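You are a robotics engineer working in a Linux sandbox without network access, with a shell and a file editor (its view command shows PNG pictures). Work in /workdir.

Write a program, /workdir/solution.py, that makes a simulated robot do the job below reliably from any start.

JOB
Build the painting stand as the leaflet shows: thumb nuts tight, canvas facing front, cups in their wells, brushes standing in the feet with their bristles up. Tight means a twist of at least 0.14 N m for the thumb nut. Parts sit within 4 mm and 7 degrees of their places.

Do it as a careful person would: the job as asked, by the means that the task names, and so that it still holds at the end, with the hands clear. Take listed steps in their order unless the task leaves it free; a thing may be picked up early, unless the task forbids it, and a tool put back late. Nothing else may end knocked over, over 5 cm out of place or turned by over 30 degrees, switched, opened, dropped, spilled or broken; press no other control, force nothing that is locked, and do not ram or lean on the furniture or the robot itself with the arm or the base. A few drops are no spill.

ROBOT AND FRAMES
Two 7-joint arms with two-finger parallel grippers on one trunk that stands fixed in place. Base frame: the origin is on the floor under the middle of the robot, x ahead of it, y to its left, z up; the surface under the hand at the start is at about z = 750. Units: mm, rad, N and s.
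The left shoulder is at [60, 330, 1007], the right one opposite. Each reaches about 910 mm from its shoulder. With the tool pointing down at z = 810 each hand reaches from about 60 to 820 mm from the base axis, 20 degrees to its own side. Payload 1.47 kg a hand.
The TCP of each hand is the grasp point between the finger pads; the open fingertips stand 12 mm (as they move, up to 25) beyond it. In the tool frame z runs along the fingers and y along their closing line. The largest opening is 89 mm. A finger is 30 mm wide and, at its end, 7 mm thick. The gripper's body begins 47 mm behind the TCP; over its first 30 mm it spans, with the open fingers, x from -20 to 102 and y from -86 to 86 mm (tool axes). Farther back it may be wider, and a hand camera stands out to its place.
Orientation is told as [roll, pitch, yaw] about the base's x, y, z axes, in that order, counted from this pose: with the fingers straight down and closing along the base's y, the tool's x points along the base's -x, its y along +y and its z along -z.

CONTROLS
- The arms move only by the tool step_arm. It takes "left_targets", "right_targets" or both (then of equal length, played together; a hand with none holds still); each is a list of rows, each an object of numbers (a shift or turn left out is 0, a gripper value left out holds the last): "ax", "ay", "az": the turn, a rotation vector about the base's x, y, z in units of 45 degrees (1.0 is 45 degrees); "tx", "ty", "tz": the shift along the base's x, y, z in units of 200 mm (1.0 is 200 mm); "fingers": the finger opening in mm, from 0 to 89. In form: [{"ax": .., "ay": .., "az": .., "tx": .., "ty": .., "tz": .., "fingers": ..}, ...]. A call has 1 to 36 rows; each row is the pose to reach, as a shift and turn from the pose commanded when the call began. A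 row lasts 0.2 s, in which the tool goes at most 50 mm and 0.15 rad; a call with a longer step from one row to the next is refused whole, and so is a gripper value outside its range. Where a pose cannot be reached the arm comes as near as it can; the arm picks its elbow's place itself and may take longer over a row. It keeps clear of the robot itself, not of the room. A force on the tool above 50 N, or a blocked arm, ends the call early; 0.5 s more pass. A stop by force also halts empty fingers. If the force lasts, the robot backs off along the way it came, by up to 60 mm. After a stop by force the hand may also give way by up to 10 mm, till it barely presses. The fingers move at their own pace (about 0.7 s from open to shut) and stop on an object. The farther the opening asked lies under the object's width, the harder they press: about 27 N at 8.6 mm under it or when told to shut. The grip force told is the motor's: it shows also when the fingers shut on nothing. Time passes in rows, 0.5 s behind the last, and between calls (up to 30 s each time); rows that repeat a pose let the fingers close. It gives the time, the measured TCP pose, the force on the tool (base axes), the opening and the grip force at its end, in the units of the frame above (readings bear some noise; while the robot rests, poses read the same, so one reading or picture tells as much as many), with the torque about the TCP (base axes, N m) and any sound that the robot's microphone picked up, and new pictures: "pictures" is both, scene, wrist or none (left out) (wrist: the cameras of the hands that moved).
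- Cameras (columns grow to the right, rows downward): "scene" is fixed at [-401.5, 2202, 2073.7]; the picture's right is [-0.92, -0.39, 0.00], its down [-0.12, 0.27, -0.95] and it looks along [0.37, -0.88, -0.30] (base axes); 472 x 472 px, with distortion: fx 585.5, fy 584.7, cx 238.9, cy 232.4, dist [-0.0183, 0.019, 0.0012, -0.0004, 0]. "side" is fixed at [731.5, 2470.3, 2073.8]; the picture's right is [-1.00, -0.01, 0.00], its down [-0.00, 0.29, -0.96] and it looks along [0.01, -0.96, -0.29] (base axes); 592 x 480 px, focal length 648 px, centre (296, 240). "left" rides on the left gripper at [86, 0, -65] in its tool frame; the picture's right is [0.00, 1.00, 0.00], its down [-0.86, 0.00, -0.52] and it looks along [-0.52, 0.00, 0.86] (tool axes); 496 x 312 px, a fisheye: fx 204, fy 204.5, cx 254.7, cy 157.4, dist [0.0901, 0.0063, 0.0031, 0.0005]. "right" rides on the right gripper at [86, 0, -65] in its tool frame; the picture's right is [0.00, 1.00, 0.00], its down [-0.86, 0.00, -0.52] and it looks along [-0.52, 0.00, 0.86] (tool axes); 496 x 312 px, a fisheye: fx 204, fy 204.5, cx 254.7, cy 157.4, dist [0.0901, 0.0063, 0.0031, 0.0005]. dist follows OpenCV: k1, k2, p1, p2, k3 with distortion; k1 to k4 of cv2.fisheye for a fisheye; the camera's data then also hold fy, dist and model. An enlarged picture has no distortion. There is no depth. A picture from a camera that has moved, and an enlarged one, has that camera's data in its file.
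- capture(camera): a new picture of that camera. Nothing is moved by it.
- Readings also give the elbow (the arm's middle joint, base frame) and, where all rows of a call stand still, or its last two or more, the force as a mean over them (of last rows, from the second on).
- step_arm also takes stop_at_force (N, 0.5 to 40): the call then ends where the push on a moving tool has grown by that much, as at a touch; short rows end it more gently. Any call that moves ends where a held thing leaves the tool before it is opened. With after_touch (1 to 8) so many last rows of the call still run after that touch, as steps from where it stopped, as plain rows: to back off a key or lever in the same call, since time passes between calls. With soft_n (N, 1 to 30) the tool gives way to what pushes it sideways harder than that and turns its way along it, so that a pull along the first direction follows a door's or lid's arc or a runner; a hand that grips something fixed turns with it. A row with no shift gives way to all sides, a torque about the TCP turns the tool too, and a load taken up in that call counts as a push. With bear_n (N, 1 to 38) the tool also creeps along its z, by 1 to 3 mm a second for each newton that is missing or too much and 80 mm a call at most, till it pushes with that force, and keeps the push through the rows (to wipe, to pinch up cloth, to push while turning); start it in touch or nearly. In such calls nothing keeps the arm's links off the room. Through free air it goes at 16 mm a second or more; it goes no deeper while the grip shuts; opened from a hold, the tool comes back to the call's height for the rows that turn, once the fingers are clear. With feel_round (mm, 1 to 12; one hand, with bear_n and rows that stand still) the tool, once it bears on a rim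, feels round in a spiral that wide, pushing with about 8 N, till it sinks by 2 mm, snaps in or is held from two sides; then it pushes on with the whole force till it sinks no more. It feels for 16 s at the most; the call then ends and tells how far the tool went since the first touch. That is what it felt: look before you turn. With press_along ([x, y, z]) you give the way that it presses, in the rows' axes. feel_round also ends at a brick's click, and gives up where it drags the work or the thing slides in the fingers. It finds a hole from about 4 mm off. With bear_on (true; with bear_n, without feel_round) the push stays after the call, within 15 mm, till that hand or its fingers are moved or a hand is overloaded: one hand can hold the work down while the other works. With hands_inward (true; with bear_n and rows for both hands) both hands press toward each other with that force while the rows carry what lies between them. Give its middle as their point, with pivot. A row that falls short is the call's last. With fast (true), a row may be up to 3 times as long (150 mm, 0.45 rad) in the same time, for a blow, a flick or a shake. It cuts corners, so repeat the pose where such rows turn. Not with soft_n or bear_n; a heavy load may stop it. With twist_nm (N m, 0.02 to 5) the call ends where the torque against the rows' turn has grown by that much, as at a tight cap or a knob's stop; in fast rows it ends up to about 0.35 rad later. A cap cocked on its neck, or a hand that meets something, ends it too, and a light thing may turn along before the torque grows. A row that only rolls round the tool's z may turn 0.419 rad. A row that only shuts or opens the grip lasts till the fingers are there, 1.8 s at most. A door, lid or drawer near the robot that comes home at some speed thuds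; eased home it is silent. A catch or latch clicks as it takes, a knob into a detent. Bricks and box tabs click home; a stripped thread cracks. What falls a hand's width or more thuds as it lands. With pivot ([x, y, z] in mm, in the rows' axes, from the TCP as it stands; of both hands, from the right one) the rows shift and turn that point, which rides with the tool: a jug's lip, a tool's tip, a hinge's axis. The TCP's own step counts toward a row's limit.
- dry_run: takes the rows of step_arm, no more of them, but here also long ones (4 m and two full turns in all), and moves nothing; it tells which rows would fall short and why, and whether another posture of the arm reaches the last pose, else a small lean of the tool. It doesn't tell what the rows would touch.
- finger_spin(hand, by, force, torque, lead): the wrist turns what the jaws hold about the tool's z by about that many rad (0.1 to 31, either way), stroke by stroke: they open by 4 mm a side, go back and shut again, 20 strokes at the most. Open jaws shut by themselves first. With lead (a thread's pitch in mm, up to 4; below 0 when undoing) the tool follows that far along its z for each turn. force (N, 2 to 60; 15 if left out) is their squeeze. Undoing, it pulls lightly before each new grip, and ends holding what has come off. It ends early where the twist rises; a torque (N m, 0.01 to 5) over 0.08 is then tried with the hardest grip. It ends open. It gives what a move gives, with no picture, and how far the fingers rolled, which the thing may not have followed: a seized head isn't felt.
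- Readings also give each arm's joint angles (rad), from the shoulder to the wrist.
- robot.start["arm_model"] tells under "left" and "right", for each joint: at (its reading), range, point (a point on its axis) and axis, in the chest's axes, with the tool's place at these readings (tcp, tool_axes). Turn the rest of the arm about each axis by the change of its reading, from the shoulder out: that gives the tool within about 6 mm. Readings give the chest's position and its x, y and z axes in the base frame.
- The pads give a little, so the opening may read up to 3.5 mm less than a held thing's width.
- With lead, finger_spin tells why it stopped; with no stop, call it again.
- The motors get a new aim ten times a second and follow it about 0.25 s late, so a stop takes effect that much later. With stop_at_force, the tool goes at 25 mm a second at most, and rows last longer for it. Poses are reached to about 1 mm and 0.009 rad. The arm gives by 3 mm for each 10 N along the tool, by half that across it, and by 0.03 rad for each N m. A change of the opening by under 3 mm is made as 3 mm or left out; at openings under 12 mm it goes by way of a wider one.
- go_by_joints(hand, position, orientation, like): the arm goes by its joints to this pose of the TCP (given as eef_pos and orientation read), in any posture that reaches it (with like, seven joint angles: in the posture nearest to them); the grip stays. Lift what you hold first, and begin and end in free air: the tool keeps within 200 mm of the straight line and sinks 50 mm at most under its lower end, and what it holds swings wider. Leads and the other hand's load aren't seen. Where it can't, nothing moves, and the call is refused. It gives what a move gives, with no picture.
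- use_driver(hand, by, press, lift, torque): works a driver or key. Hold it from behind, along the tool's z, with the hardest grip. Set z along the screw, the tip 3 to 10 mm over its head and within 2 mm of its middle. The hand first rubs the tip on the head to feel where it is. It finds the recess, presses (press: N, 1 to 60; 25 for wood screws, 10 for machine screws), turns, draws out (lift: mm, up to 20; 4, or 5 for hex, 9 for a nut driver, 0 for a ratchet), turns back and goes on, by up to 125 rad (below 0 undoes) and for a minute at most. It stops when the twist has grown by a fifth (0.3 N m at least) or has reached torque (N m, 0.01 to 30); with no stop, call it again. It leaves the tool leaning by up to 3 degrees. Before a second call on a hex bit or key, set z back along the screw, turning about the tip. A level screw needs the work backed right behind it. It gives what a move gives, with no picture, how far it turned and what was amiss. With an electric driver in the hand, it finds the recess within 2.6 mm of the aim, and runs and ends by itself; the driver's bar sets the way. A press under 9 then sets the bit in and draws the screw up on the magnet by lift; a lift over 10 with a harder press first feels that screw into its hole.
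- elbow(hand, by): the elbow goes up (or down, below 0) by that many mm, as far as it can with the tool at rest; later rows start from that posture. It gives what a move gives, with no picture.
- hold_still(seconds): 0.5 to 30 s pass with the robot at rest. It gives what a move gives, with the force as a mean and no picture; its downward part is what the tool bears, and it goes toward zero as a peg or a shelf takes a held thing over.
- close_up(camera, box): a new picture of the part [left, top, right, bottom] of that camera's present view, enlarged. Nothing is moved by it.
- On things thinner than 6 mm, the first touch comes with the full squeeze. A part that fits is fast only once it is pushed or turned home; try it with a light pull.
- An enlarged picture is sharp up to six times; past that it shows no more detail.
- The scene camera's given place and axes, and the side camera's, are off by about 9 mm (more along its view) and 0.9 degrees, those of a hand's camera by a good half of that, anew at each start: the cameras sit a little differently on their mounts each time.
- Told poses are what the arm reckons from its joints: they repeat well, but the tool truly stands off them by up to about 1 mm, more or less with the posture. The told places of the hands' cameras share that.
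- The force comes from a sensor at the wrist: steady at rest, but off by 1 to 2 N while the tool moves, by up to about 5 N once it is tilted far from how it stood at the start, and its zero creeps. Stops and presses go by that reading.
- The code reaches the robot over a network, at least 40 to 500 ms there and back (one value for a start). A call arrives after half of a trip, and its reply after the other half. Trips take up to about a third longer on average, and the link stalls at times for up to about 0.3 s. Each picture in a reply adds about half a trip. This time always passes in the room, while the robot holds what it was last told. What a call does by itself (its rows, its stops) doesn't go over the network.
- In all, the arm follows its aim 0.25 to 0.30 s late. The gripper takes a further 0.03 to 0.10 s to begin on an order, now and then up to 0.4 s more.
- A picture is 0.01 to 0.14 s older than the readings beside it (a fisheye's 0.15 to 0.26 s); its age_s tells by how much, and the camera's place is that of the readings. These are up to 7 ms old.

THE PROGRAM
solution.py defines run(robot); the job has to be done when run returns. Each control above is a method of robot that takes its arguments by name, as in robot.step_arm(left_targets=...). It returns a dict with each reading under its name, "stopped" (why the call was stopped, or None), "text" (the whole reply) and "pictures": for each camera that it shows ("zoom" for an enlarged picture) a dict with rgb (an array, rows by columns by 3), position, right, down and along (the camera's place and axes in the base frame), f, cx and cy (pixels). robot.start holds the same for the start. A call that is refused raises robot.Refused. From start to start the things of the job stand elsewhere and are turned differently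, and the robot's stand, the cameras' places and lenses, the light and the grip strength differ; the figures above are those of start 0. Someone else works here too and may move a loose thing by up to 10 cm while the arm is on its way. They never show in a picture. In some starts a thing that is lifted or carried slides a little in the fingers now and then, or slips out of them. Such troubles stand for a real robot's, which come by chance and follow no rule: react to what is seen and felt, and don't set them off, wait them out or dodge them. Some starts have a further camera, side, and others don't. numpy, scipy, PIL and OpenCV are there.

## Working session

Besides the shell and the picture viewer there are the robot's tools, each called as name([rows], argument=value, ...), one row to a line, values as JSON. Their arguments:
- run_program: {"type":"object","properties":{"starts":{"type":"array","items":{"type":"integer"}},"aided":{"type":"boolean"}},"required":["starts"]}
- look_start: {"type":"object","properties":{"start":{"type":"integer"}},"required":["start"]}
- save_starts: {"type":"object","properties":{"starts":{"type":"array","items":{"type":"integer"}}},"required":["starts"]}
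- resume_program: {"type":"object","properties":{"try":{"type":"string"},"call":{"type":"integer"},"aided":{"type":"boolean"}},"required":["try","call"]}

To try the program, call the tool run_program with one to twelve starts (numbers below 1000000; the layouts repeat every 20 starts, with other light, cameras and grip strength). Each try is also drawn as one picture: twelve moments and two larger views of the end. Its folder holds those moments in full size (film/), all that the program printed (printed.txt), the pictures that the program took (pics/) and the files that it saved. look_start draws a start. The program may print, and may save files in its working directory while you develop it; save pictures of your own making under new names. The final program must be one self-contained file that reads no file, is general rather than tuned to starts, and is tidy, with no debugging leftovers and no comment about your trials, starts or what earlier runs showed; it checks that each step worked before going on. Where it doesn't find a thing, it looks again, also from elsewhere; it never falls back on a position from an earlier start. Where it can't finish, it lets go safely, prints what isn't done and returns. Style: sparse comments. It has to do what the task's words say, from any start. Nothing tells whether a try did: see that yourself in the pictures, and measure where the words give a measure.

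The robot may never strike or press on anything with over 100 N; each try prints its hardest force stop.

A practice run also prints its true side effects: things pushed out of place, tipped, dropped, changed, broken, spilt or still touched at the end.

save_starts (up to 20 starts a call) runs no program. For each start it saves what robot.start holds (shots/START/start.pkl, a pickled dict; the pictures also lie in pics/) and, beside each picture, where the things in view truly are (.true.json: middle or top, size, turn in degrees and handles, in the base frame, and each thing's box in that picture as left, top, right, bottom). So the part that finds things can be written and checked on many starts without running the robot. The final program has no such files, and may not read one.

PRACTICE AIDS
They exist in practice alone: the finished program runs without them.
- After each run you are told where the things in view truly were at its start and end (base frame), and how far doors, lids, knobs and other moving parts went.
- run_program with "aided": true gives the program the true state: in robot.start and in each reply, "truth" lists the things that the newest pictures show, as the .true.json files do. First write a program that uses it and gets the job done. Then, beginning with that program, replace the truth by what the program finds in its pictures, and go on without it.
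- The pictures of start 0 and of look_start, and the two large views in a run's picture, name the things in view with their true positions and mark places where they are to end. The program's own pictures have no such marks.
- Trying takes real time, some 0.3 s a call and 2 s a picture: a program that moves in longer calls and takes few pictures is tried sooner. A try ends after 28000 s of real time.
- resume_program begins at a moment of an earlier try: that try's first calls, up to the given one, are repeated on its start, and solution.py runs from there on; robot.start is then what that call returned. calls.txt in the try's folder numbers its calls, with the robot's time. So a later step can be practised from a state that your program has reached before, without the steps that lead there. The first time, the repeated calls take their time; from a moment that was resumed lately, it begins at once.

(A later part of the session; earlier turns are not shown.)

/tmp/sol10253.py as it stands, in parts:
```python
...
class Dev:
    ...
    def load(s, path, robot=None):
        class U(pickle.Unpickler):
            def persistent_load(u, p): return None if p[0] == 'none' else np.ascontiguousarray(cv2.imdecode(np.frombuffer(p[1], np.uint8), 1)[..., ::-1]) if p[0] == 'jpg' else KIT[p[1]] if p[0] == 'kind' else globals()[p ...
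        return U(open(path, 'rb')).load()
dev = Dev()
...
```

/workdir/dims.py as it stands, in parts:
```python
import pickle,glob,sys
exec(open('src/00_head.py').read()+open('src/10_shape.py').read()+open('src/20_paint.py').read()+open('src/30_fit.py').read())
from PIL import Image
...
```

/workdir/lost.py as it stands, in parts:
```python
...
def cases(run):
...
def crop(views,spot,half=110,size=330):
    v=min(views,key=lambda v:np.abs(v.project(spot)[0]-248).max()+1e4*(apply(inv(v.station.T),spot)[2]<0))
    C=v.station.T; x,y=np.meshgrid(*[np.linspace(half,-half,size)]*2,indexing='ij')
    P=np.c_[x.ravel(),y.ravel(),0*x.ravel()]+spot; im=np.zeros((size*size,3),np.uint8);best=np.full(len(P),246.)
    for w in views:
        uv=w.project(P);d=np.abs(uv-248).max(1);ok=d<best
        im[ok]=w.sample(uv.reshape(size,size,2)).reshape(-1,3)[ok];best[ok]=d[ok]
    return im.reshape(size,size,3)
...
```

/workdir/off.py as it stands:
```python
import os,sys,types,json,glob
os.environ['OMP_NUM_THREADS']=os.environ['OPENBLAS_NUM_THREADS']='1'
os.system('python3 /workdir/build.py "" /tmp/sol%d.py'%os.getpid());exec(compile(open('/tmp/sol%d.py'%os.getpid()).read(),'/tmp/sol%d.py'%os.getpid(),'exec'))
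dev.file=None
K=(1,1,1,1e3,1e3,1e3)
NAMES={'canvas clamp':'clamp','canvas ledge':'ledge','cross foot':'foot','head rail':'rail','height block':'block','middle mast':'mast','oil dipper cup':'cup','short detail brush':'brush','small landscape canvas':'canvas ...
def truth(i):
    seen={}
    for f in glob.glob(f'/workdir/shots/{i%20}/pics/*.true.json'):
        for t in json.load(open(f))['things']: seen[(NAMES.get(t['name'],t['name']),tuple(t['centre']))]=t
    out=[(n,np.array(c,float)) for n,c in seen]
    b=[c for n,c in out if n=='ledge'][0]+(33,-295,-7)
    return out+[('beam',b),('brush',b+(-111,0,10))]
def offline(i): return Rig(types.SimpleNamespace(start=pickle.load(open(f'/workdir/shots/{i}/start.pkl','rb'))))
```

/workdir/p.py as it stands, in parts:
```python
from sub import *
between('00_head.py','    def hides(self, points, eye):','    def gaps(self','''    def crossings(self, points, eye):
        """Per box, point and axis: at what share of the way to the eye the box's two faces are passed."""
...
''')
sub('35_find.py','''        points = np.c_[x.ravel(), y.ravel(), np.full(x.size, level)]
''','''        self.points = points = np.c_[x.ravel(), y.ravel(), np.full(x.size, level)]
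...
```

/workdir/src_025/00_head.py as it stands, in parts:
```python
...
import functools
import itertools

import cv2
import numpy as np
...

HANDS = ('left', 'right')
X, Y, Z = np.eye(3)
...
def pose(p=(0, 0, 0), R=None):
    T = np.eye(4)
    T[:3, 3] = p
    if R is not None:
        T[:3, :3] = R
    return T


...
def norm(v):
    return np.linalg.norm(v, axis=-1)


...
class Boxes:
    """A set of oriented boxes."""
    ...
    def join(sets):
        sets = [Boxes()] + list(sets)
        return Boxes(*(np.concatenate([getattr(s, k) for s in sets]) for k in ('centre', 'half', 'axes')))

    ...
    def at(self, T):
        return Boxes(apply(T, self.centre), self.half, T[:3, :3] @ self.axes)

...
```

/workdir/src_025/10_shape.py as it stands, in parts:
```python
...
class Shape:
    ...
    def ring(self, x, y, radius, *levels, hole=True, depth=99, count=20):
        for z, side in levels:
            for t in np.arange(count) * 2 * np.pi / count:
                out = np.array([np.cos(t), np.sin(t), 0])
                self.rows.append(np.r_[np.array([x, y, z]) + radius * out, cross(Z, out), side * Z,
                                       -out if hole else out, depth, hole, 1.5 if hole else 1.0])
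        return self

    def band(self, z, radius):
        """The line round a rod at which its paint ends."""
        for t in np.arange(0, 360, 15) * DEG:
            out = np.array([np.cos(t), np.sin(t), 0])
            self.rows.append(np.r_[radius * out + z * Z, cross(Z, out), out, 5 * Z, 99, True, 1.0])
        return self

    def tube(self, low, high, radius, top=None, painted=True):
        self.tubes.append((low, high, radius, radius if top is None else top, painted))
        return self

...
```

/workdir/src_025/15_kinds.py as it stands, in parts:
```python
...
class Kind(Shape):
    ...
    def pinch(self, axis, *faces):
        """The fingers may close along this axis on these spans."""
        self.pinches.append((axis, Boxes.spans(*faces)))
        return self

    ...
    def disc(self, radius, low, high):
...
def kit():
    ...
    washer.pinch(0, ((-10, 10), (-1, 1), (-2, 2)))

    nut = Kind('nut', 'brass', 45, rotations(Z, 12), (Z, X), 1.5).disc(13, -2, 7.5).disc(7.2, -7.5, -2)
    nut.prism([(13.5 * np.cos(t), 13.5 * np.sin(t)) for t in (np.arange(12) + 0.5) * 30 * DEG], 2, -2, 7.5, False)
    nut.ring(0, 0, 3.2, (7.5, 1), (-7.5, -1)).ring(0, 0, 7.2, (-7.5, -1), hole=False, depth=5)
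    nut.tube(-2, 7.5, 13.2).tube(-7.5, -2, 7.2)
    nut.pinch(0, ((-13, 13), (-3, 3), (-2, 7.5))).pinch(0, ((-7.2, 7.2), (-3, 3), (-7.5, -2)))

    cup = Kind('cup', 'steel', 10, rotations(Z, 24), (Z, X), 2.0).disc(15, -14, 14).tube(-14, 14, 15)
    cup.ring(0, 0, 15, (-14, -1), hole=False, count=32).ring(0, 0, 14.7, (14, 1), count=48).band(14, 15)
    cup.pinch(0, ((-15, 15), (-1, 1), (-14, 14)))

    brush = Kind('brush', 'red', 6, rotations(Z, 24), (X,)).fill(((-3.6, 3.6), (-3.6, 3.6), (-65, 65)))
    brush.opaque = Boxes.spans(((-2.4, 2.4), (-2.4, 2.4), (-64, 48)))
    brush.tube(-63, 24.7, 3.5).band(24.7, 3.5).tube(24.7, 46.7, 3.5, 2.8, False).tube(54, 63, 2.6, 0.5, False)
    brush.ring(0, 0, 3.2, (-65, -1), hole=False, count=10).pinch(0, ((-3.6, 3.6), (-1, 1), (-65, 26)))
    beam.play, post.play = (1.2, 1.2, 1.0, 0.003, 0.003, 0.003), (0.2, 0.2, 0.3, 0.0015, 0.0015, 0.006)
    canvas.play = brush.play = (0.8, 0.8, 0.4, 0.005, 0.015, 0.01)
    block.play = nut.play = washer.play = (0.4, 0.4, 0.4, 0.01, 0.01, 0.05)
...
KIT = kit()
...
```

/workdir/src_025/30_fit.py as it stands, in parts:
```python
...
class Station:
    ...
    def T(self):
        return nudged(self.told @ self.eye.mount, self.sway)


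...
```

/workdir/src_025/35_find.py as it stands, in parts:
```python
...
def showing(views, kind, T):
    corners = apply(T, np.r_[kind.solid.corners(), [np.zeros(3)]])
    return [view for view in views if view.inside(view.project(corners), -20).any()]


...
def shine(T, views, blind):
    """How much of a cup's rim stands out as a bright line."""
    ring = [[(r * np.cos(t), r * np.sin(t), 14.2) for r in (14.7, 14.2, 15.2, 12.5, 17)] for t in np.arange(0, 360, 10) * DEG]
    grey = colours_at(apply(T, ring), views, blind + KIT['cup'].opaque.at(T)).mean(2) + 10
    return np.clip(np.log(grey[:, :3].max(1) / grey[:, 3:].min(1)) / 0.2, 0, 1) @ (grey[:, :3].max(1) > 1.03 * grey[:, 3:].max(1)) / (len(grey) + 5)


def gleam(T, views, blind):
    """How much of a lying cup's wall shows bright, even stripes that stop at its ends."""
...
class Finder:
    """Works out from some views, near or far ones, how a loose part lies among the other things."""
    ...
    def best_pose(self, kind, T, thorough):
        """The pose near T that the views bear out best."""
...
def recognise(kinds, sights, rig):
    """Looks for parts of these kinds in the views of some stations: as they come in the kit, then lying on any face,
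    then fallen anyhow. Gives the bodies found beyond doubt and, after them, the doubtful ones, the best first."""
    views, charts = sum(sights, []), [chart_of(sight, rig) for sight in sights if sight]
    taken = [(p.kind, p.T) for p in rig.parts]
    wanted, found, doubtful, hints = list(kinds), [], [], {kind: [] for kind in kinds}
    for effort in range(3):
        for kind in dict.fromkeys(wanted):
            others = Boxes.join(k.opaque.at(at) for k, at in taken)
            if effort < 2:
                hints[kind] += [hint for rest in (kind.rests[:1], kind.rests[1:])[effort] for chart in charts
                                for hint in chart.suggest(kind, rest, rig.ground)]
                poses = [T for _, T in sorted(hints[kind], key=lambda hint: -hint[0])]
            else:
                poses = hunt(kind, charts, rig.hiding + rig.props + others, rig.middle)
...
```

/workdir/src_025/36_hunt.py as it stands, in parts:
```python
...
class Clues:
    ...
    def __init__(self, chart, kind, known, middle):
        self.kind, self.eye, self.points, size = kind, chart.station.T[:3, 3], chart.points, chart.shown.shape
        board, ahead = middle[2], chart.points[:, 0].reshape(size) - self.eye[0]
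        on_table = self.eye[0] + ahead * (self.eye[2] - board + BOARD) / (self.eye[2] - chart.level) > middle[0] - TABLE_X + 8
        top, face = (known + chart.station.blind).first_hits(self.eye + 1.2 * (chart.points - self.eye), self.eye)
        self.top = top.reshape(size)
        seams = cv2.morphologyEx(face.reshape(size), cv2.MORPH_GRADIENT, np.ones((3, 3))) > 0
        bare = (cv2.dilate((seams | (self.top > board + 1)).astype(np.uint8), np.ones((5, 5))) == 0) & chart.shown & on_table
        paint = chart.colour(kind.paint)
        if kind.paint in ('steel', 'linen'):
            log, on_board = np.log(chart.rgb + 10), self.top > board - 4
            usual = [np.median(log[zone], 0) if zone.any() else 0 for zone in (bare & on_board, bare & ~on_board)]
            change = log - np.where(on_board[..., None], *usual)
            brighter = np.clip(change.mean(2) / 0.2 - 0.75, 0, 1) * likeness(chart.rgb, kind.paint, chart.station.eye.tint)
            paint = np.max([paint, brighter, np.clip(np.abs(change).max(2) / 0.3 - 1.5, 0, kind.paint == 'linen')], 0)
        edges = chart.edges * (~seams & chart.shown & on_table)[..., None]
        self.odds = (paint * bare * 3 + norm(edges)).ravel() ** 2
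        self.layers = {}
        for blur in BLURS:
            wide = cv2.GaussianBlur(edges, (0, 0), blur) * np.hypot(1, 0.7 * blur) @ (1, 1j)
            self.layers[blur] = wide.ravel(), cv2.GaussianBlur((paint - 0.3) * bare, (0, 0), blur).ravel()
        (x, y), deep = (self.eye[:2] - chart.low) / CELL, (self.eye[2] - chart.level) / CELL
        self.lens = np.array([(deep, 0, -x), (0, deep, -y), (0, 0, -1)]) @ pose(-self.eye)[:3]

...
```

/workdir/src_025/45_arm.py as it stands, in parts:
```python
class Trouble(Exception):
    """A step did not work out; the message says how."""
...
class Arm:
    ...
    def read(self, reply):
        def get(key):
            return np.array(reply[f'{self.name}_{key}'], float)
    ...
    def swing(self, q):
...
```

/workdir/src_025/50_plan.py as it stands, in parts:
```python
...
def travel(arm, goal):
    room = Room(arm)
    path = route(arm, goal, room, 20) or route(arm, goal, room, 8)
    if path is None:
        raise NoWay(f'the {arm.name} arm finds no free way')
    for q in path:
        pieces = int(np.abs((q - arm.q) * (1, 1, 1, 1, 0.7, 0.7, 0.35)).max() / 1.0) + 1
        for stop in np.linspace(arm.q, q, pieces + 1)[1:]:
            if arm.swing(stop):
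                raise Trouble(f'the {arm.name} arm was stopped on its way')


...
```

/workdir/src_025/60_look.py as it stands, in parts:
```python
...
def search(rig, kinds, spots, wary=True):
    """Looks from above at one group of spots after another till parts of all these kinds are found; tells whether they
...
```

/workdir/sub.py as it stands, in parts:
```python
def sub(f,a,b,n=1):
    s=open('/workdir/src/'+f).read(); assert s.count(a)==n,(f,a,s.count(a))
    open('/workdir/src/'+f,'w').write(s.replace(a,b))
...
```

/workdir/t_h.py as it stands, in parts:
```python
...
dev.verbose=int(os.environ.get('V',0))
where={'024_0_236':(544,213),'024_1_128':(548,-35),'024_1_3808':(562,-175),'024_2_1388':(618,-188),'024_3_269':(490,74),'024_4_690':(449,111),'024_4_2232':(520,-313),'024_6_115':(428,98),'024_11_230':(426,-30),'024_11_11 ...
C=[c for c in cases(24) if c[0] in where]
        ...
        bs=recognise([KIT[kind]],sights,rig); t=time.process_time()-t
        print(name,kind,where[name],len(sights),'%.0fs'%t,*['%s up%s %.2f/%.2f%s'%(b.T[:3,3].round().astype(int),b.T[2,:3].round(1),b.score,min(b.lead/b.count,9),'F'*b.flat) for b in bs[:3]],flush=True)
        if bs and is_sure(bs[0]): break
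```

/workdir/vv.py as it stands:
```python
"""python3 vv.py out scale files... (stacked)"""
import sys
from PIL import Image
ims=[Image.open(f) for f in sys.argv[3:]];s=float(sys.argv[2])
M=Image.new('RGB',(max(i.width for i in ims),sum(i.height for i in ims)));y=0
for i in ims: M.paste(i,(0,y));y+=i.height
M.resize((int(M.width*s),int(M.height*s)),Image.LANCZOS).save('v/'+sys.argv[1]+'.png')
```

```bash
cd /workdir; for p in "15 1298" "17 1034" "13 2739" "15 2739" "13 1298" "17 1298" "15 1034" "13 1034"; do set -- $p; grep -q "^\[$2 .*stopped on its way" runs/025_start$1/log.txt && { echo == $p; python3 - <<E
t=open('/workdir/runs/025_start$1/texts.txt').read().split('\n#')
for b in t:
    n=int(b.lstrip('#').split()[0])
    if n in ($2-1,$2): print('\n'.join(l for l in b.split('\n') if not l.startswith(('chest',)) and 'allow' not in l and 'elbow' not in l and 'grip' not in l and 'torque' not in l)[:1100]); print()
E
}; done; ls runs/025_start19/*inspect.jpg runs/025_start17/*inspect.jpg | xargs -n1 | tr '\n' ' '
```

```text
== 15 1298
1297 step_arm {}
clock: 1855.5
left_eef_pos: [428.8, -90.4, 826.7]
left_orientation: [0.0, -0.002, 1.049]
left_wrist_force: [0.4, -0.3, 0.0]
left_width: 18.4
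left_joint angles: [0.897, 0.463, -0.051, 1.843, 0.03, 0.838, -1.262]
right_eef_pos: [300.4, -399.5, 1091.8]
right_orientation: [0.004, -0.002, -2.096]
right_wrist_force: [0.2, -0.6, 0.1]
right_width: 88.8
right_joint angles: [0.386, -0.867, -0.38, 2.307, -0.291, 1.66, -0.941]

1298 go_by_joints {'hand': 'left', 'position': [400.3555396996644, -54.06637533800762, 1068.5103390104314], 'orientation': [-0.005386220663623487, -0.003090655619773175, 2.097766205428092]}
clock: 1857.2
left_eef_pos: [426.0, -87.0, 964.4]
left_orientation: [-0.023, 0.019, 1.601]
left_wrist_force: [-0.3, -0.4, 6.8]
left_width: 10.8
left_joint angles: [0.948, 0.271, -0.108, 1.717, 0.026, 1.127, -0.709]
right_eef_pos: [299.5, -399.0, 1091.9]
right_orientation: [0.002, -0.004, -2.094]
right_wrist_force: [-0.8, 0.2, 1.2]
right_width: 88.8
right_joint angles: [0.386, -0.866, -0.38, 2.307, -0.291, 1.66, -0.941]
heard: thud
stopped (left hand): the held thing left the tool; the commanded pose is now the measured one

== 17 1034
1033 step_arm {}
clock: 1589.8
left_eef_pos: [300.8, 399.1, 1091.5]
left_orientation: [-0.003, 0.004, 1.046]
left_wrist_force: [0.1, -0.2, 0.0]
left_width: 88.8
left_joint angles: [0.365, -0.86, -0.374, 2.307, -0.278, 1.653, -2.007]
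right_eef_pos: [480.9, 68.8, 833.7]
right_orientation: [-0.002, -0.391, -1.245]
right_wrist_force: [0.2, -0.2, -0.2]
right_width: 25.2
right_joint angles: [0.956, 0.674, -0.099, 1.482, -0.288, 1.213, -0.894]
head pan, tilt: [-0.136, 0.915]

1034 go_by_joints {'hand': 'right', 'position': [437.57140787330627, 104.5558363065515, 813.5040810135599], 'orientation': [3.611555499105634e-13, -0.39269908169865286, -0.5235987755982754]}
clock: 1591.5
left_eef_pos: [300.7, 399.1, 1091.5]
left_orientation: [-0.003, 0.004, 1.046]
left_wrist_force: [0.1, -0.4, 0.0]
left_width: 88.8
left_joint angles: [0.365, -0.86, -0.374, 2.307, -0.278, 1.653, -2.007]
right_eef_pos: [437.5, 103.7, 814.4]
right_orientation: [0.0, -0.396, -0.527]
right_wrist_force: [0.3, -0.1, 0.8]
right_width: 17.2
right_joint angles: [1.073, 0.531, -0.113, 1.817, -0.469, 0.826, -1.311]
head pan, tilt: [-0.136, 0.915]
stopped (right hand): the held thing left the tool; the commanded pose is now the measured one

== 13 2739
2738 go_by_joints {'hand': 'right', 'position': [558.6349163907747, -122.17012814497241, 920.2929810263425], 'orientation': [-0.6582936809326958, 0.04138168414576926, 3.0110472316504158]}
clock: 5475.6
left_eef_pos: [299.8, 400.1, 1091.8]
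left_orientation: [0.002, 0.004, 1.048]
left_wrist_force: [-1.2, 0.3, -2.7]
left_width: 88.8
left_joint angles: [0.407, -0.873, -0.394, 2.304, -0.298, 1.669, -1.979]
right_eef_pos: [558.7, -122.7, 920.4]
right_orientation: [-0.656, 0.044, 3.013]
right_wrist_force: [-0.3, -2.2, -1.4]
right_width: 6.7
right_joint angles: [0.436, 0.164, -0.237, 2.11, 0.934, 0.834, -0.318]

2739 go_by_joints {'hand': 'right', 'position': [425.87918201253126, -208.39527981535042, 937.5853815429068], 'orientation': [-6.086313467101867e-06, -0.6544972319313686, 1.3047548586779278]}
clock: 5478.2
left_eef_pos: [299.5, 398.8, 1092.7]
left_orientation: [0.0, 0.0, 1.046]
left_wrist_force: [-1.2, -0.8, -1.5]
left_width: 88.8
left_joint angles: [0.407, -0.873, -0.393, 2.304, -0.298, 1.667, -1.979]
right_eef_pos: [482.5, -189.0, 943.3]
right_orientation: [-0.304, -0.401, 2.023]
right_wrist_force: [-0.8, -3.4, -1.4]
right_width: 0.0
right_joint angles: [0.408, -0.164, -0.257, 2.375, 0.588, 0.822, 0.948]
heard: thud, thud
stopped (right hand): the held thing left the tool; the commanded pose is now the measured one

runs/025_start17/d0521_inspect.jpg runs/025_start17/d1150_inspect.jpg runs/025_start17/d1157_inspect.jpg runs/025_start17/d1204_inspect.jpg runs/025_start17/d1391_inspect.jpg runs/025_start17/d1397_inspect.jpg runs/025_start17/d1431_inspect.jpg runs/025_start17/d1483_inspect.jpg runs/025_start17/d1491_inspect.jpg runs/025_start19/d0602_inspect.jpg runs/025_start19/d1029_inspect.jpg runs/025_start19/d1220_inspect.jpg runs/025_start19/d1226_inspect.jpg runs/025_start19/d1363_inspect.jpg runs/025_start19/d1370_inspect.jpg runs/025_start19/d1378_inspect.jpg runs/025_start19/d1477_inspect.jpg runs/025_start19/d1484_inspect.jpg runs/025_start19/d1492_inspect.jpg runs/025_start19/d1518_inspect.jpg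 runs/025_start19/d1659_inspect.jpg runs/025_start19/d1694_inspect.jpg runs/025_start19/d1729_inspect.jpg runs/025_start19/d1762_inspect.jpg 
```

```bash
cd /workdir; python3 vv.py a 0.75 runs/025_start17/d1157_inspect.jpg runs/025_start19/d1226_inspect.jpg runs/025_start19/d1370_inspect.jpg runs/025_start18/d1284_inspect.jpg 2>&1 | tail -1; ls runs/025_start18/*inspect.jpg | xargs -n1 basename | tr '\n' ' '
```

```text
FileNotFoundError: [Errno 2] No such file or directory: 'runs/025_start18/d1284_inspect.jpg'
d0235_inspect.jpg d0242_inspect.jpg d0560_inspect.jpg d0690_inspect.jpg d1194_inspect.jpg d1222_inspect.jpg d1229_inspect.jpg d1262_inspect.jpg d1286_inspect.jpg d1293_inspect.jpg d1328_inspect.jpg d1336_inspect.jpg 
```

```bash
cd /workdir; python3 vv.py a 0.7 runs/025_start17/d1157_inspect.jpg runs/025_start19/d1226_inspect.jpg runs/025_start18/d1293_inspect.jpg runs/025_start18/d1336_inspect.jpg; sed -n '/^\[1186 /,/STOPPED/p' runs/025_start18/log.txt | cut -c1-220
```

```text
[1186 2185s c240] DROP cup L 183.12 at [419. -84. 871.] w 20.80
[1186 2185s c240] TROUBLE right cup dropped on purpose
[1194 2198s c242] inspect cup [  -1.54   -1.58   -1.73 -999.12 1227.13  -95.51] -0.45 inf False [-0.73 -0.68 -0.01]
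[1194 2198s c242] search cup [419.23 -83.73 761.86]
[1215 2225s c255] found cup [ 409.07 -145.74  775.85] [ 0.  0. -1.] 0.65 0.09 True False
[1222 2251s c257] inspect cup [    0.13     0.1      0.57  -210.08 -1602.03    -9.08] 0.76 0.06 False [-0.03  1.    0.04]
[1229 2265s c259] inspect cup [    0.29    -0.34     0.75  -190.46 -1588.15   -20.85] 0.72 0.07 False [-0.01  1.    0.03]
[1235 2280s c260] after left cup [  0.14   0.33  -0.34   7.1  -37.57   0.12] [0.92] [0.0, 0.73, 0.86, 0.57, 0.81, 0.22, 0.0] [ -5.57 102.04  81.72]
[1235 2280s c260] ===== right cup
[1235 2280s c277] plan cup right DETOUR cost 7.28 tip [ 2. -0. -3.] w 30.00 pick z [ 0.87 -0.12 -0.47] put z [-0.87  0.   -0.5 ] x [-0.5  -0.    0.87] up [1.   0.01 0.03] [ 1.  0. -0.]
[1241 2308s c277] take cup [ 0.98  0.14 -4.14  0.66  3.28 -1.55] 0.57
[1241 2308s c277] TROUBLE right cup there is no room to grip the cup there
[1247 2319s c278] after left cup [  0.18   0.3   -0.41   5.11 -39.07   0.73] [0.92] [0.0, 0.72, 0.84, 0.47, 0.81, 0.23, 0.0] [ -5.54 102.03  81.62]
[1247 2319s c278] ===== right cup
[1247 2319s c280] drag cup right [ 410.33 -145.94  772.46] [ 35.36 -35.36   0.  ] [ 0.  0. -1.] on_top
[1253 2337s c280] touched [ 410.4 -145.9  815.5] [-0.2  0.2  0.4]
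[1254 2341s c280] dragged [ 445.5 -181.6  809.3] [-0.3  0.  -0.3]
[1256 2344s c280] ===== right cup
[1262 2352s c281] inspect cup [  -4.33    0.99   -3.15  158.37 1354.35  -28.87] -0.18 inf False [ 0.23  0.04 -0.97]
[1262 2352s c281] search cup [ 445.69 -181.3   761.86]
[1279 2368s c282] found cup [ 407.78 -158.71  774.34] [-0.9   0.43  0.02] 0.95 0.04 False False
[1286 2384s c284] inspect cup [   1.04   -0.32    2.51 -437.5   -77.02   36.57] 0.65 0.10 True [-1.  0. -0.]
[1293 2394s c287] inspect cup [   0.35   -0.53    2.48 -437.5   -77.01   36.54] 0.67 0.10 True [-1. -0. -0.]
[1293 2394s c300] plan cup right DETOUR cost 2.69 tip [-3.  0.  0.] w 30.00 pick z [ 0.07  0.28 -0.96] put z [-0.13  0.   -0.99] x [ 0.99  0.   -0.13] up [ 0.97 -0.26 -0.  ] [ 1.  0. -0.]
[1297 2416s c301] take cup [  0.23   0.52  -0.04  -0.15   0.69 -26.57] 0.59
[1300 2422s c301] down None [-0.64 -0.27  0.57  3.04  0.23 -2.18] [ 0.6  1.3 -0.3]
[1301 2425s c301] gripped 29.40 [ 1.1  1.9 -0.1] [-0.2   0.13  0.08]
[1302 2426s c301] lifted 20.80 [ 0.9  1.2 -0.2] [-0.15  0.11  0.07]
[1302 2426s c301] TROUBLE right cup the cup is not between the fingers
[1303 2428s c301] search cup [ 408.29 -159.31  761.86]
[1321 2443s c316] found cup [ 411.51 -157.84  776.86] [ 1. -0.  0.] 0.79 0.02 True False
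[1328 2473s c318] inspect cup [ 0.33  0.83 -0.    0.   -0.01  9.9 ] 0.69 0.11 True [ 1.  0. -0.]
[1336 2490s c322] inspect cup [ 0.28  0.79 -0.07  0.   -0.02  4.59] 0.73 0.16 True [ 1.  0. -0.]
[1340 2500s c322] after left cup [ -0.58  -1.41  -1.77  -1.81 -21.2    0.4 ] [0.81, 0.84, 0.83] [0.4, 0.79, 0.0, 0.57, 0.84, 0.53, 0.0] [ -5.83 100.66  80.08]
[1340 2500s c322] STOPPED the right cup could not be built in
```

View /workdir/v/a.png

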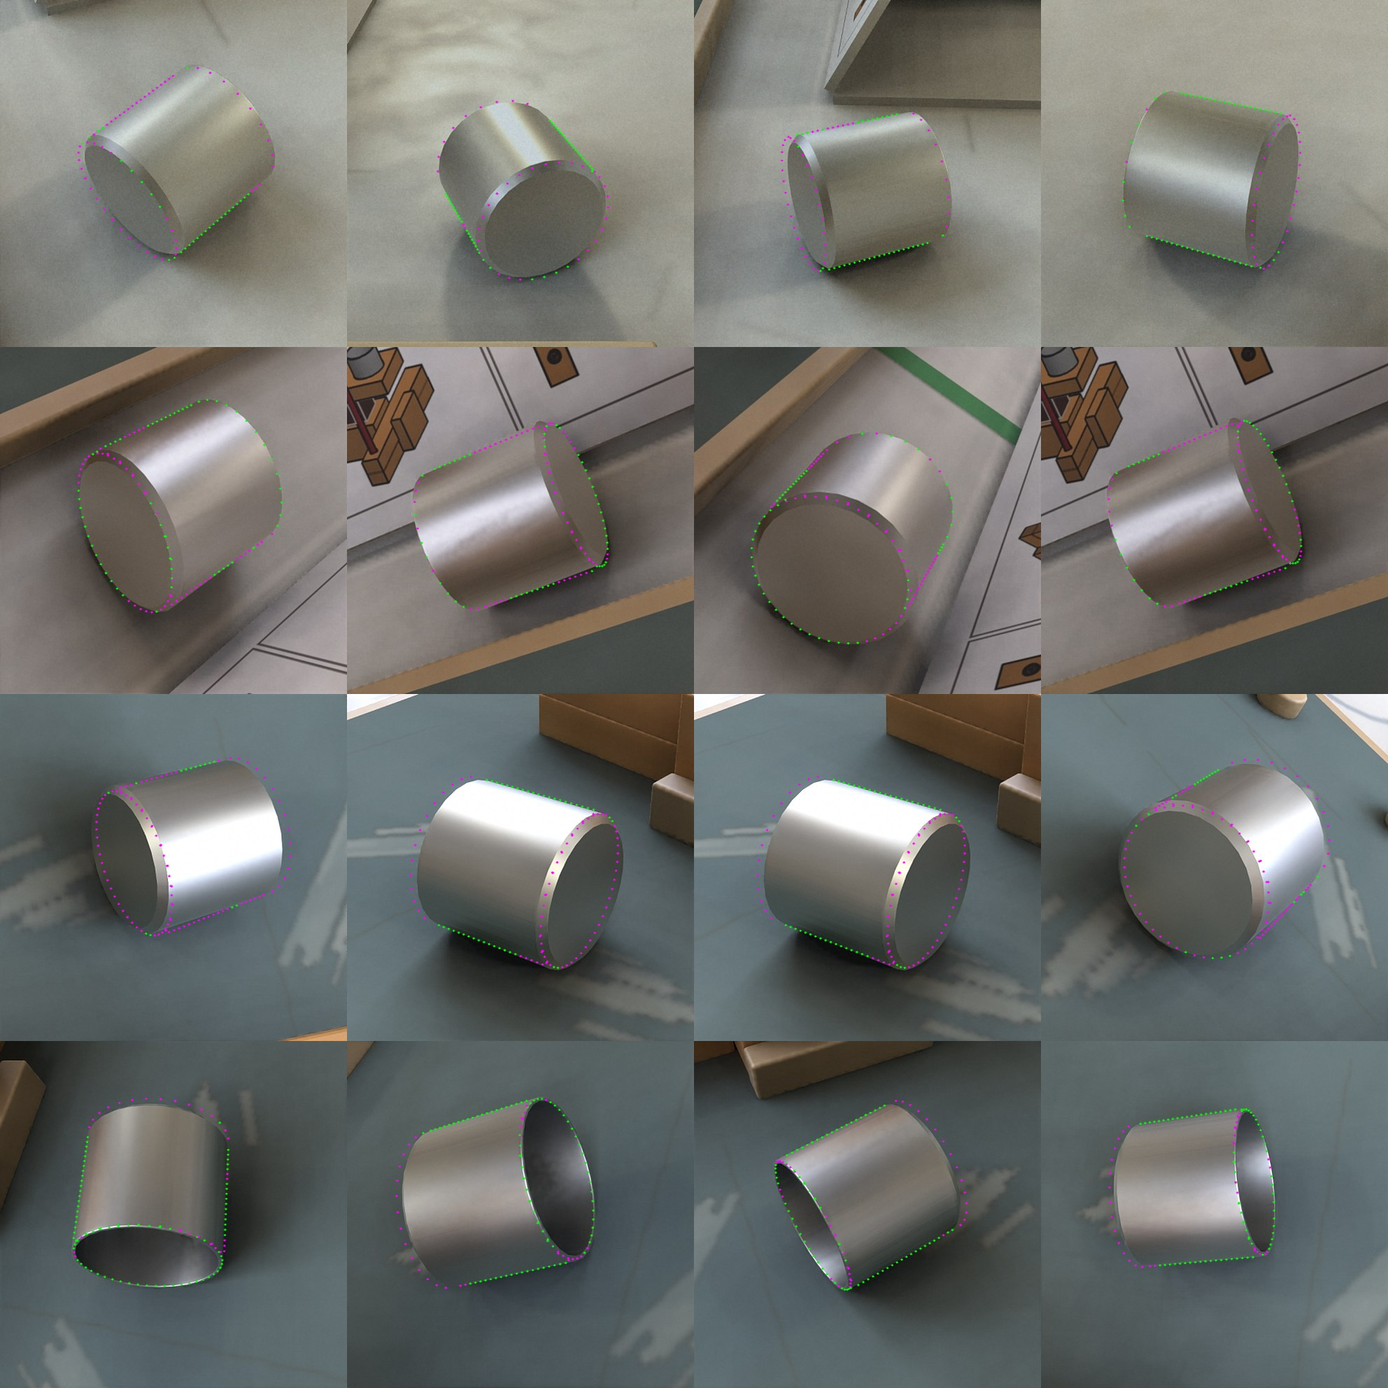

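```bash
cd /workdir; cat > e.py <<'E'
from sub import *
sub('15_kinds.py', """.disc(15, -14, 14).tube(-14, 14, 15)
    cup.ring(0, 0, 15, (-14, -1), hole=False, count=32).ring(0, 0, 14.7, (14, 1), count=48).band(14, 15)
    cup.pinch(0, ((-15, 15), (-1, 1), (-14, 14)))""", """.disc(15, -14, 14).tube(-12.6, 14, 15)
    cup.ring(0, 0, 13.6, (-14, -1), count=32).ring(0, 0, 14.7, (14, 1), count=48).band(14, 15).band(-12.6, 15, -1)
    cup.pinch(0, ((-15, 15), (-1, 1), (-14, 14))).pinch(2, ((-10, 10), (-10, 10), (-14, 14)))""")
sub('10_shape.py', """    def band(self, z, radius):""", """    def band(self, z, radius, side=1):""")
sub('10_shape.py', "out, 5 * Z, 99", "out, 5 * side * Z, 99")
sub('35_find.py', "for effort in range(3):", "for effort in range(3 if charts else 0):")
sub('36_hunt.py', "self.odds = (paint * bare * 3 + norm(edges)).ravel() ** 2", "self.odds = (paint * bare * 3 + norm(edges)).ravel() ** 2 + 1e-9")
sub('00_head.py', "import itertools\n", "import itertools\nimport warnings\n")
sub('00_head.py', "HANDS = ('left', 'right')", "warnings.filterwarnings('ignore', 'Gimbal lock')\n\nHANDS = ('left', 'right')")
sub('50_plan.py', """            if arm.swing(stop):
                raise Trouble(f'the {arm.name} arm was stopped on its way')""", """            if why := arm.swing(stop):
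                raise Trouble(f'the {arm.name} arm was stopped on its way: {why}')""")
E
PYTHONPATH=. python3 e.py; cat > t_i.py <<'E'
"""near views of a kind in run 025"""
exec(open('/workdir/off.py').read())
for f in sorted(glob.glob('runs/025_start*/k*_inspect.pkl')):
    rig,part,views=dev.load(f)
    if part.kind.name!=sys.argv[1] or len(views)>3 and len(sys.argv)<3: continue
    others=Boxes.join(p.kind.opaque.at(p.T) for p in rig.parts if p is not part)
    b=Finder(rig,views,others,True).best_pose(part.kind,part.T,True)
    v=showing(views,part.kind,b.T); blind=rig.hiding+others
    print(f[14:-12],b.T[:3,3].round(),b.T[2,:3].round(1),'%.2f/%.2f'%(b.score,min(b.lead/(b.count+1),9)),b.flat,'gleam %.2f'%gleam(b.T,v,blind),'shine %.2f'%(shine(b.T,v,blind) if v else -1),flush=True)
E
time python3 t_i.py cup
```

```text
1/k1467 [ 604. -406.  776.] [-0. -0.  1.] 0.90/0.75 False gleam 0.01 shine 0.67
1/k1504 [ 712. -201.  768.] [ 0.1  0.7 -0.7] 0.14/9.00 False gleam 0.25 shine 0.01
1/k1511 [ 709. -165.  770.] [ 1. -0. -0.] -0.15/9.00 False gleam 0.00 shine 0.02
1/k1559 [375. 393. 764.] [-0.  -0.6 -0.8] 0.03/9.00 False gleam 0.00 shine 0.01
1/k1698 [713.  26. 767.] [-0.7 -0.  -0.7] 0.18/9.00 False gleam 0.00 shine 0.00
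1/k1708 [ 716. -200.  766.] [-0.   0.6 -0.8] 0.09/9.00 False gleam 0.14 shine 0.03
1/k1725 [374. 393. 762.] [ 0.  -0.7 -0.7] 0.01/9.00 False gleam 0.00 shine 0.05
1/k1809 [716.  24. 764.] [ 0.6 -0.8  0.1] 0.11/9.00 False gleam 0.06 shine 0.10
1/k1816 [376. 393. 764.] [-0.  -0.7 -0.7] 0.04/9.00 False gleam 0.00 shine 0.03
1/k1836 [ 718. -167.  763.] [-0.1  0.2 -1. ] 0.06/9.00 False gleam 0.00 shine 0.03
10/k1147 [ 621. -465.  776.] [-0. -0.  1.] 0.89/0.74 True gleam 0.00 shine 0.94
13/k2281 [ 425. -357.  776.] [-0.  0.  1.] 0.84/0.63 True gleam 0.00 shine 0.74
13/k2369 [512. -81. 837.] [1.  0.  0.2] -0.60/9.00 False gleam 0.00 shine 0.01
13/k2399 [380.  43. 776.] [ 0.1  0.2 -1. ] 0.12/9.00 False gleam 0.00 shine 0.07
13/k2409 [709. -32. 766.] [-1.  -0.1 -0.1] -0.04/9.00 False gleam 0.01 shine 0.00
13/k2458 [377.  63. 770.] [ 0.5 -0.  -0.9] 0.18/9.00 False gleam 0.00 shine 0.00
13/k2467 [706.  -7. 774.] [ 0.6  0.4 -0.7] 0.54/0.28 False gleam 0.74 shine 0.00
13/k2556 [377. 288. 766.] [-0.3  0.1 -1. ] 0.17/9.00 False gleam 0.00 shine 0.04
13/k2562 [375. 447. 768.] [ 0.7 -0.7  0. ] 0.26/0.00 False gleam 0.01 shine 0.04
13/k2582 [382.  51. 768.] [ 0.4  0.6 -0.7] 0.11/9.00 False gleam 0.00 shine 0.00
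17/k1150 [ 713. -348.  765.] [ 0. -1.  0.] 0.62/0.06 True gleam 0.11 shine 0.12
17/k1204 [382. 195. 772.] [ 0.4  0.6 -0.7] 0.13/9.00 False gleam 0.01 shine 0.00
17/k1391 [380. 340. 772.] [ 0.2  0.4 -0.9] 0.10/9.00 False gleam 0.00 shine 0.08
17/k1397 [380. 193. 769.] [ 0.  -0.9 -0.4] -0.19/9.00 False gleam 0.00 shine 0.03
17/k1431 [ 712. -348.  765.] [ 0. -1.  0.] 0.52/0.03 True gleam 0.09 shine 0.04
17/k1483 [383. -68. 782.] [ 0.   0.1 -1. ] 0.15/9.00 False gleam 0.00 shine 0.04
17/k1491 [ 709. -204.  773.] [ 0.1  0.7 -0.7] 0.12/9.00 False gleam 0.08 shine 0.05
18/k1194 [417. -85. 843.] [-0.7 -0.7  0. ] -0.43/9.00 False gleam 0.00 shine 0.03
18/k1222 [ 409. -145.  777.] [ 0. -1. -0.] 0.84/0.13 True gleam 0.51 shine 0.02
18/k1262 [ 440. -181.  769.] [ 0.9  0.  -0.5] -0.46/9.00 False gleam 0.00 shine 0.00
18/k1286 [ 408. -159.  777.] [-1.  0. -0.] 0.90/0.03 True gleam 0.53 shine 0.00
18/k1328 [ 412. -157.  777.] [ 1. -0. -0.] 0.85/0.27 True gleam 0.49 shine 0.11
19/k1220 [ 637. -184.  764.] [-0. -1. -0.] 0.71/0.05 False gleam 0.28 shine 0.05
19/k1363 [ 638. -183.  765.] [-0.  1. -0.] 0.48/0.24 True gleam 0.05 shine 0.66
19/k1378 [ 673. -253.  768.] [ 0.1  0.6 -0.8] 0.26/0.17 False gleam 0.35 shine 0.01
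19/k1477 [ 638. -183.  765.] [ 0.  1. -0.] 0.46/0.20 True gleam 0.08 shine 0.27
19/k1492 [ 676. -251.  768.] [-0.7  0.7 -0. ] -0.08/9.00 False gleam 0.06 shine 0.01
19/k1518 [329. 339. 765.] [-0.2  0.  -1. ] 0.06/9.00 False gleam 0.00 shine 0.00
real	0m37.514s
user	0m36.787s
sys	0m0.223s
```

```bash
cd /workdir; cat > t_p.py <<'E'
exec(open('/workdir/lost.py').read().split("if __name__")[0])
C={c[0]:c for c in cases(25)}
print([(k,c[1],len(c[3])) for k,c in C.items() if c[1]=='cup'])
rows=[]
for name,spot in (('025_1_1481',(694,-273,765)),('025_17_1126',(712,-349,765)),('025_19_1196',(637,-184,765)),('025_13_2369',(536,-98,841))):
    c=C.get(name)
    if not c: print('no',name); continue
    rig,sights=dev.load(c[3][-1])
    ims=[crop(s,np.array(spot,float),60,240) for s in sights if s and len(showing(s,KIT['cup'],pose(spot)))][:6]
    rows.append(np.concatenate(ims+[np.zeros((240,240,3),np.uint8)]*(6-len(ims)),1))
Image.fromarray(np.concatenate(rows)).save('v/a.png')
E
python3 t_p.py
```

```text
[('025_1_1481', 'cup', 4), ('025_5_1601', 'cup', 1), ('025_5_1697', 'cup', 1), ('025_8_2228', 'cup', 1), ('025_10_1209', 'cup', 1), ('025_12_1264', 'cup', 1), ('025_13_2077', 'cup', 1), ('025_13_2369', 'cup', 4), ('025_15_1561', 'cup', 1), ('025_17_1126', 'cup', 4), ('025_18_1064', 'cup', 1), ('025_18_1194', 'cup', 1), ('025_18_1262', 'cup', 1), ('025_18_1303', 'cup', 1), ('025_19_1111', 'cup', 1), ('025_19_1196', 'cup', 4)]
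```

View /workdir/v/a.png

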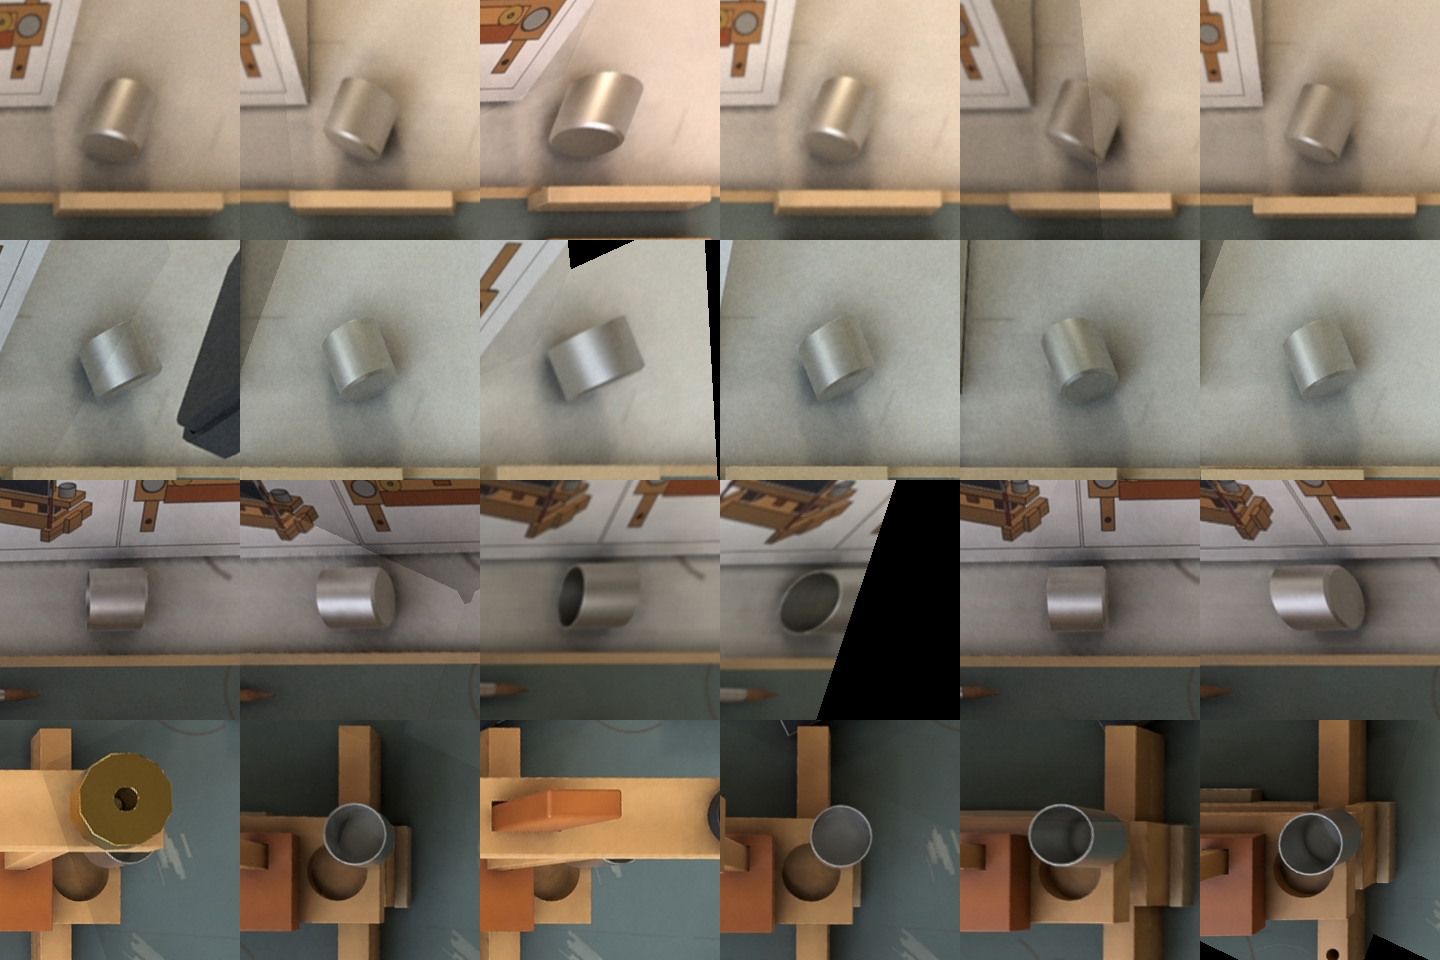

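```bash
cd /workdir; cat > t_u.py <<'E'
"""far recognition of cups: rank of the true one"""
exec(open('/workdir/lost.py').read().split("if __name__")[0])
dev.verbose=int(os.environ.get('V',0))
where={'025_1_1481':(694,-273),'025_17_1126':(712,-349),'025_19_1196':(637,-184),'025_13_2369':(536,-98),'025_18_1194':(409,-145),'025_18_1262':(408,-159)}
C=[c for c in cases(25)+cases(24) if c[1]=='cup']
for c in C:
    if c[0] not in where and c[4]: where[c[0]]=[float(x) for x in re.search(r'cup \[(.*?)\]',c[4][0])[1].split()[:2]]
where.update({'024_1_3808':(562,-175),'024_4_2232':(520,-313),'024_13_2739':(461,100),'024_13_2429':(478,-148)})
C=[c for c in C if c[0] in where]
if sys.argv[1] in 'ab': C=C['ab'.index(sys.argv[1])::2]
else: C=[c for c in C if c[0] in sys.argv]
for name,kind,near,fs,fo in C:
    for f in fs[:3]:
        rig,sights=dev.load(f); t=time.process_time()
        bs=recognise([KIT[kind]],sights,rig); t=time.process_time()-t
        hit=[norm(b.T[:2,3]-where[name])<12 for b in bs]
        k=hit.index(True) if any(hit) else -1
        print(name,len(sights),'%.0fs'%t,'rank',k,('up%s %.2f/%.2f'%(bs[k].T[2,:3].round(1),bs[k].score,min(bs[k].lead/bs[k].count,9))) if k>=0 else '','| others',*['%s %.2f'%(b.T[:2,3].round().astype(int),b.score) for b,h in zip(bs,hit) if not h][:2],flush=True)
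        if k==0 and bs[0].score>.45: break
E
(python3 t_u.py a > f1.txt 2>&1 & python3 t_u.py b > f2.txt 2>&1; wait); cat f1.txt f2.txt
```

```text
025_1_1481 2 8s rank -1  | others [ 711 -172] 0.33 [ 630 -255] 0.24
025_1_1481 6 26s rank -1  | others [ 714 -165] 0.52 [383  14] 0.30
025_1_1481 9 32s rank -1  | others [ 714 -203] 0.50 [708  26] 0.35
025_5_1697 2 1s rank 0 up[0. 0. 1.] 1.05/0.62 | others
025_10_1209 2 0s rank 0 up[0. 0. 1.] 0.87/0.54 | others
025_13_2077 2 10s rank 0 up[ 1.  0. -0.] 0.88/0.17 | others [707   3] 0.28 [ 662 -167] 0.17
025_15_1561 2 1s rank 0 up[0. 0. 1.] 1.01/0.68 | others
025_18_1064 2 9s rank 0 up[0.5 0.2 0.8] 0.96/0.53 | others [645 -88] 0.78 [ 537 -391] 0.16
025_18_1262 2 1s rank 0 up[-1. -0.  0.] 0.96/0.01 | others
025_19_1111 2 1s rank 0 up[0. 0. 1.] 0.82/0.32 | others
024_1_3808 2 1s rank 0 up[ 1.  0. -0.] 1.09/0.00 | others [568  94] 0.04 [381  -5] -0.11
024_4_2232 2 1s rank 0 up[-1.  0.  0.] 0.92/0.07 | others
024_7_1078 2 1s rank 0 up[ 0. -0.  1.] 0.93/0.50 | others
024_11_3524 2 1s rank 0 up[ 0. -0.  1.] 1.06/0.60 | others
024_13_2633 2 9s rank -1  | others [ 480 -148] 0.54 [ 481 -142] 0.37
024_13_2633 6 28s rank -1  | others [ 478 -147] 0.72 [ 478 -147] 0.72
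025_5_1601 2 1s rank 0 up[ 1. -0. -0.] 0.98/0.26 | others
025_8_2228 2 0s rank 0 up[0. 0. 1.] 0.96/0.57 | others
025_12_1264 2 1s rank 0 up[-0. -0.  1.] 0.91/0.51 | others
025_13_2369 2 9s rank -1  | others [716 -36] 0.37 [384  43] 0.35
025_13_2369 6 26s rank -1  | others [715  -1] 0.31 [385  62] 0.30
025_13_2369 9 33s rank -1  | others [718 318] 0.37 [716  -2] 0.32
025_17_1126 2 9s rank 0 up[ 1. -0. -0.] 0.63/0.32 | others [435 -36] 0.25 [436 -61] 0.20
025_18_1194 2 9s rank 0 up[-1.  0.  0.] 0.70/0.04 | others [281  46] 0.45 [281  44] 0.08
025_18_1303 2 14s rank 0 up[1. 0. 0.] 0.81/0.01 | others [616 -30] 0.31 [284  38] 0.30
025_19_1196 2 11s rank 0 up[0. 1. 0.] 0.74/0.01 | others [ 675 -252] 0.29 [ 614 -180] 0.20
024_2_1284 2 1s rank 0 up[0. 0. 1.] 0.94/0.59 | others
024_7_996 2 1s rank 0 up[ 0. -0.  1.] 0.86/0.46 | others
024_9_2413 4 0s rank -1  | others
024_9_2413 8 1s rank 0 up[-0.  0.  1.] 0.91/0.64 | others
024_13_2429 2 14s rank 0 up[-1.  0. -0.] 0.79/0.11 | others [387  41] 0.35 [384  92] 0.28
024_18_2257 2 1s rank 0 up[-0.  0.  1.] 1.04/0.63 | others
```

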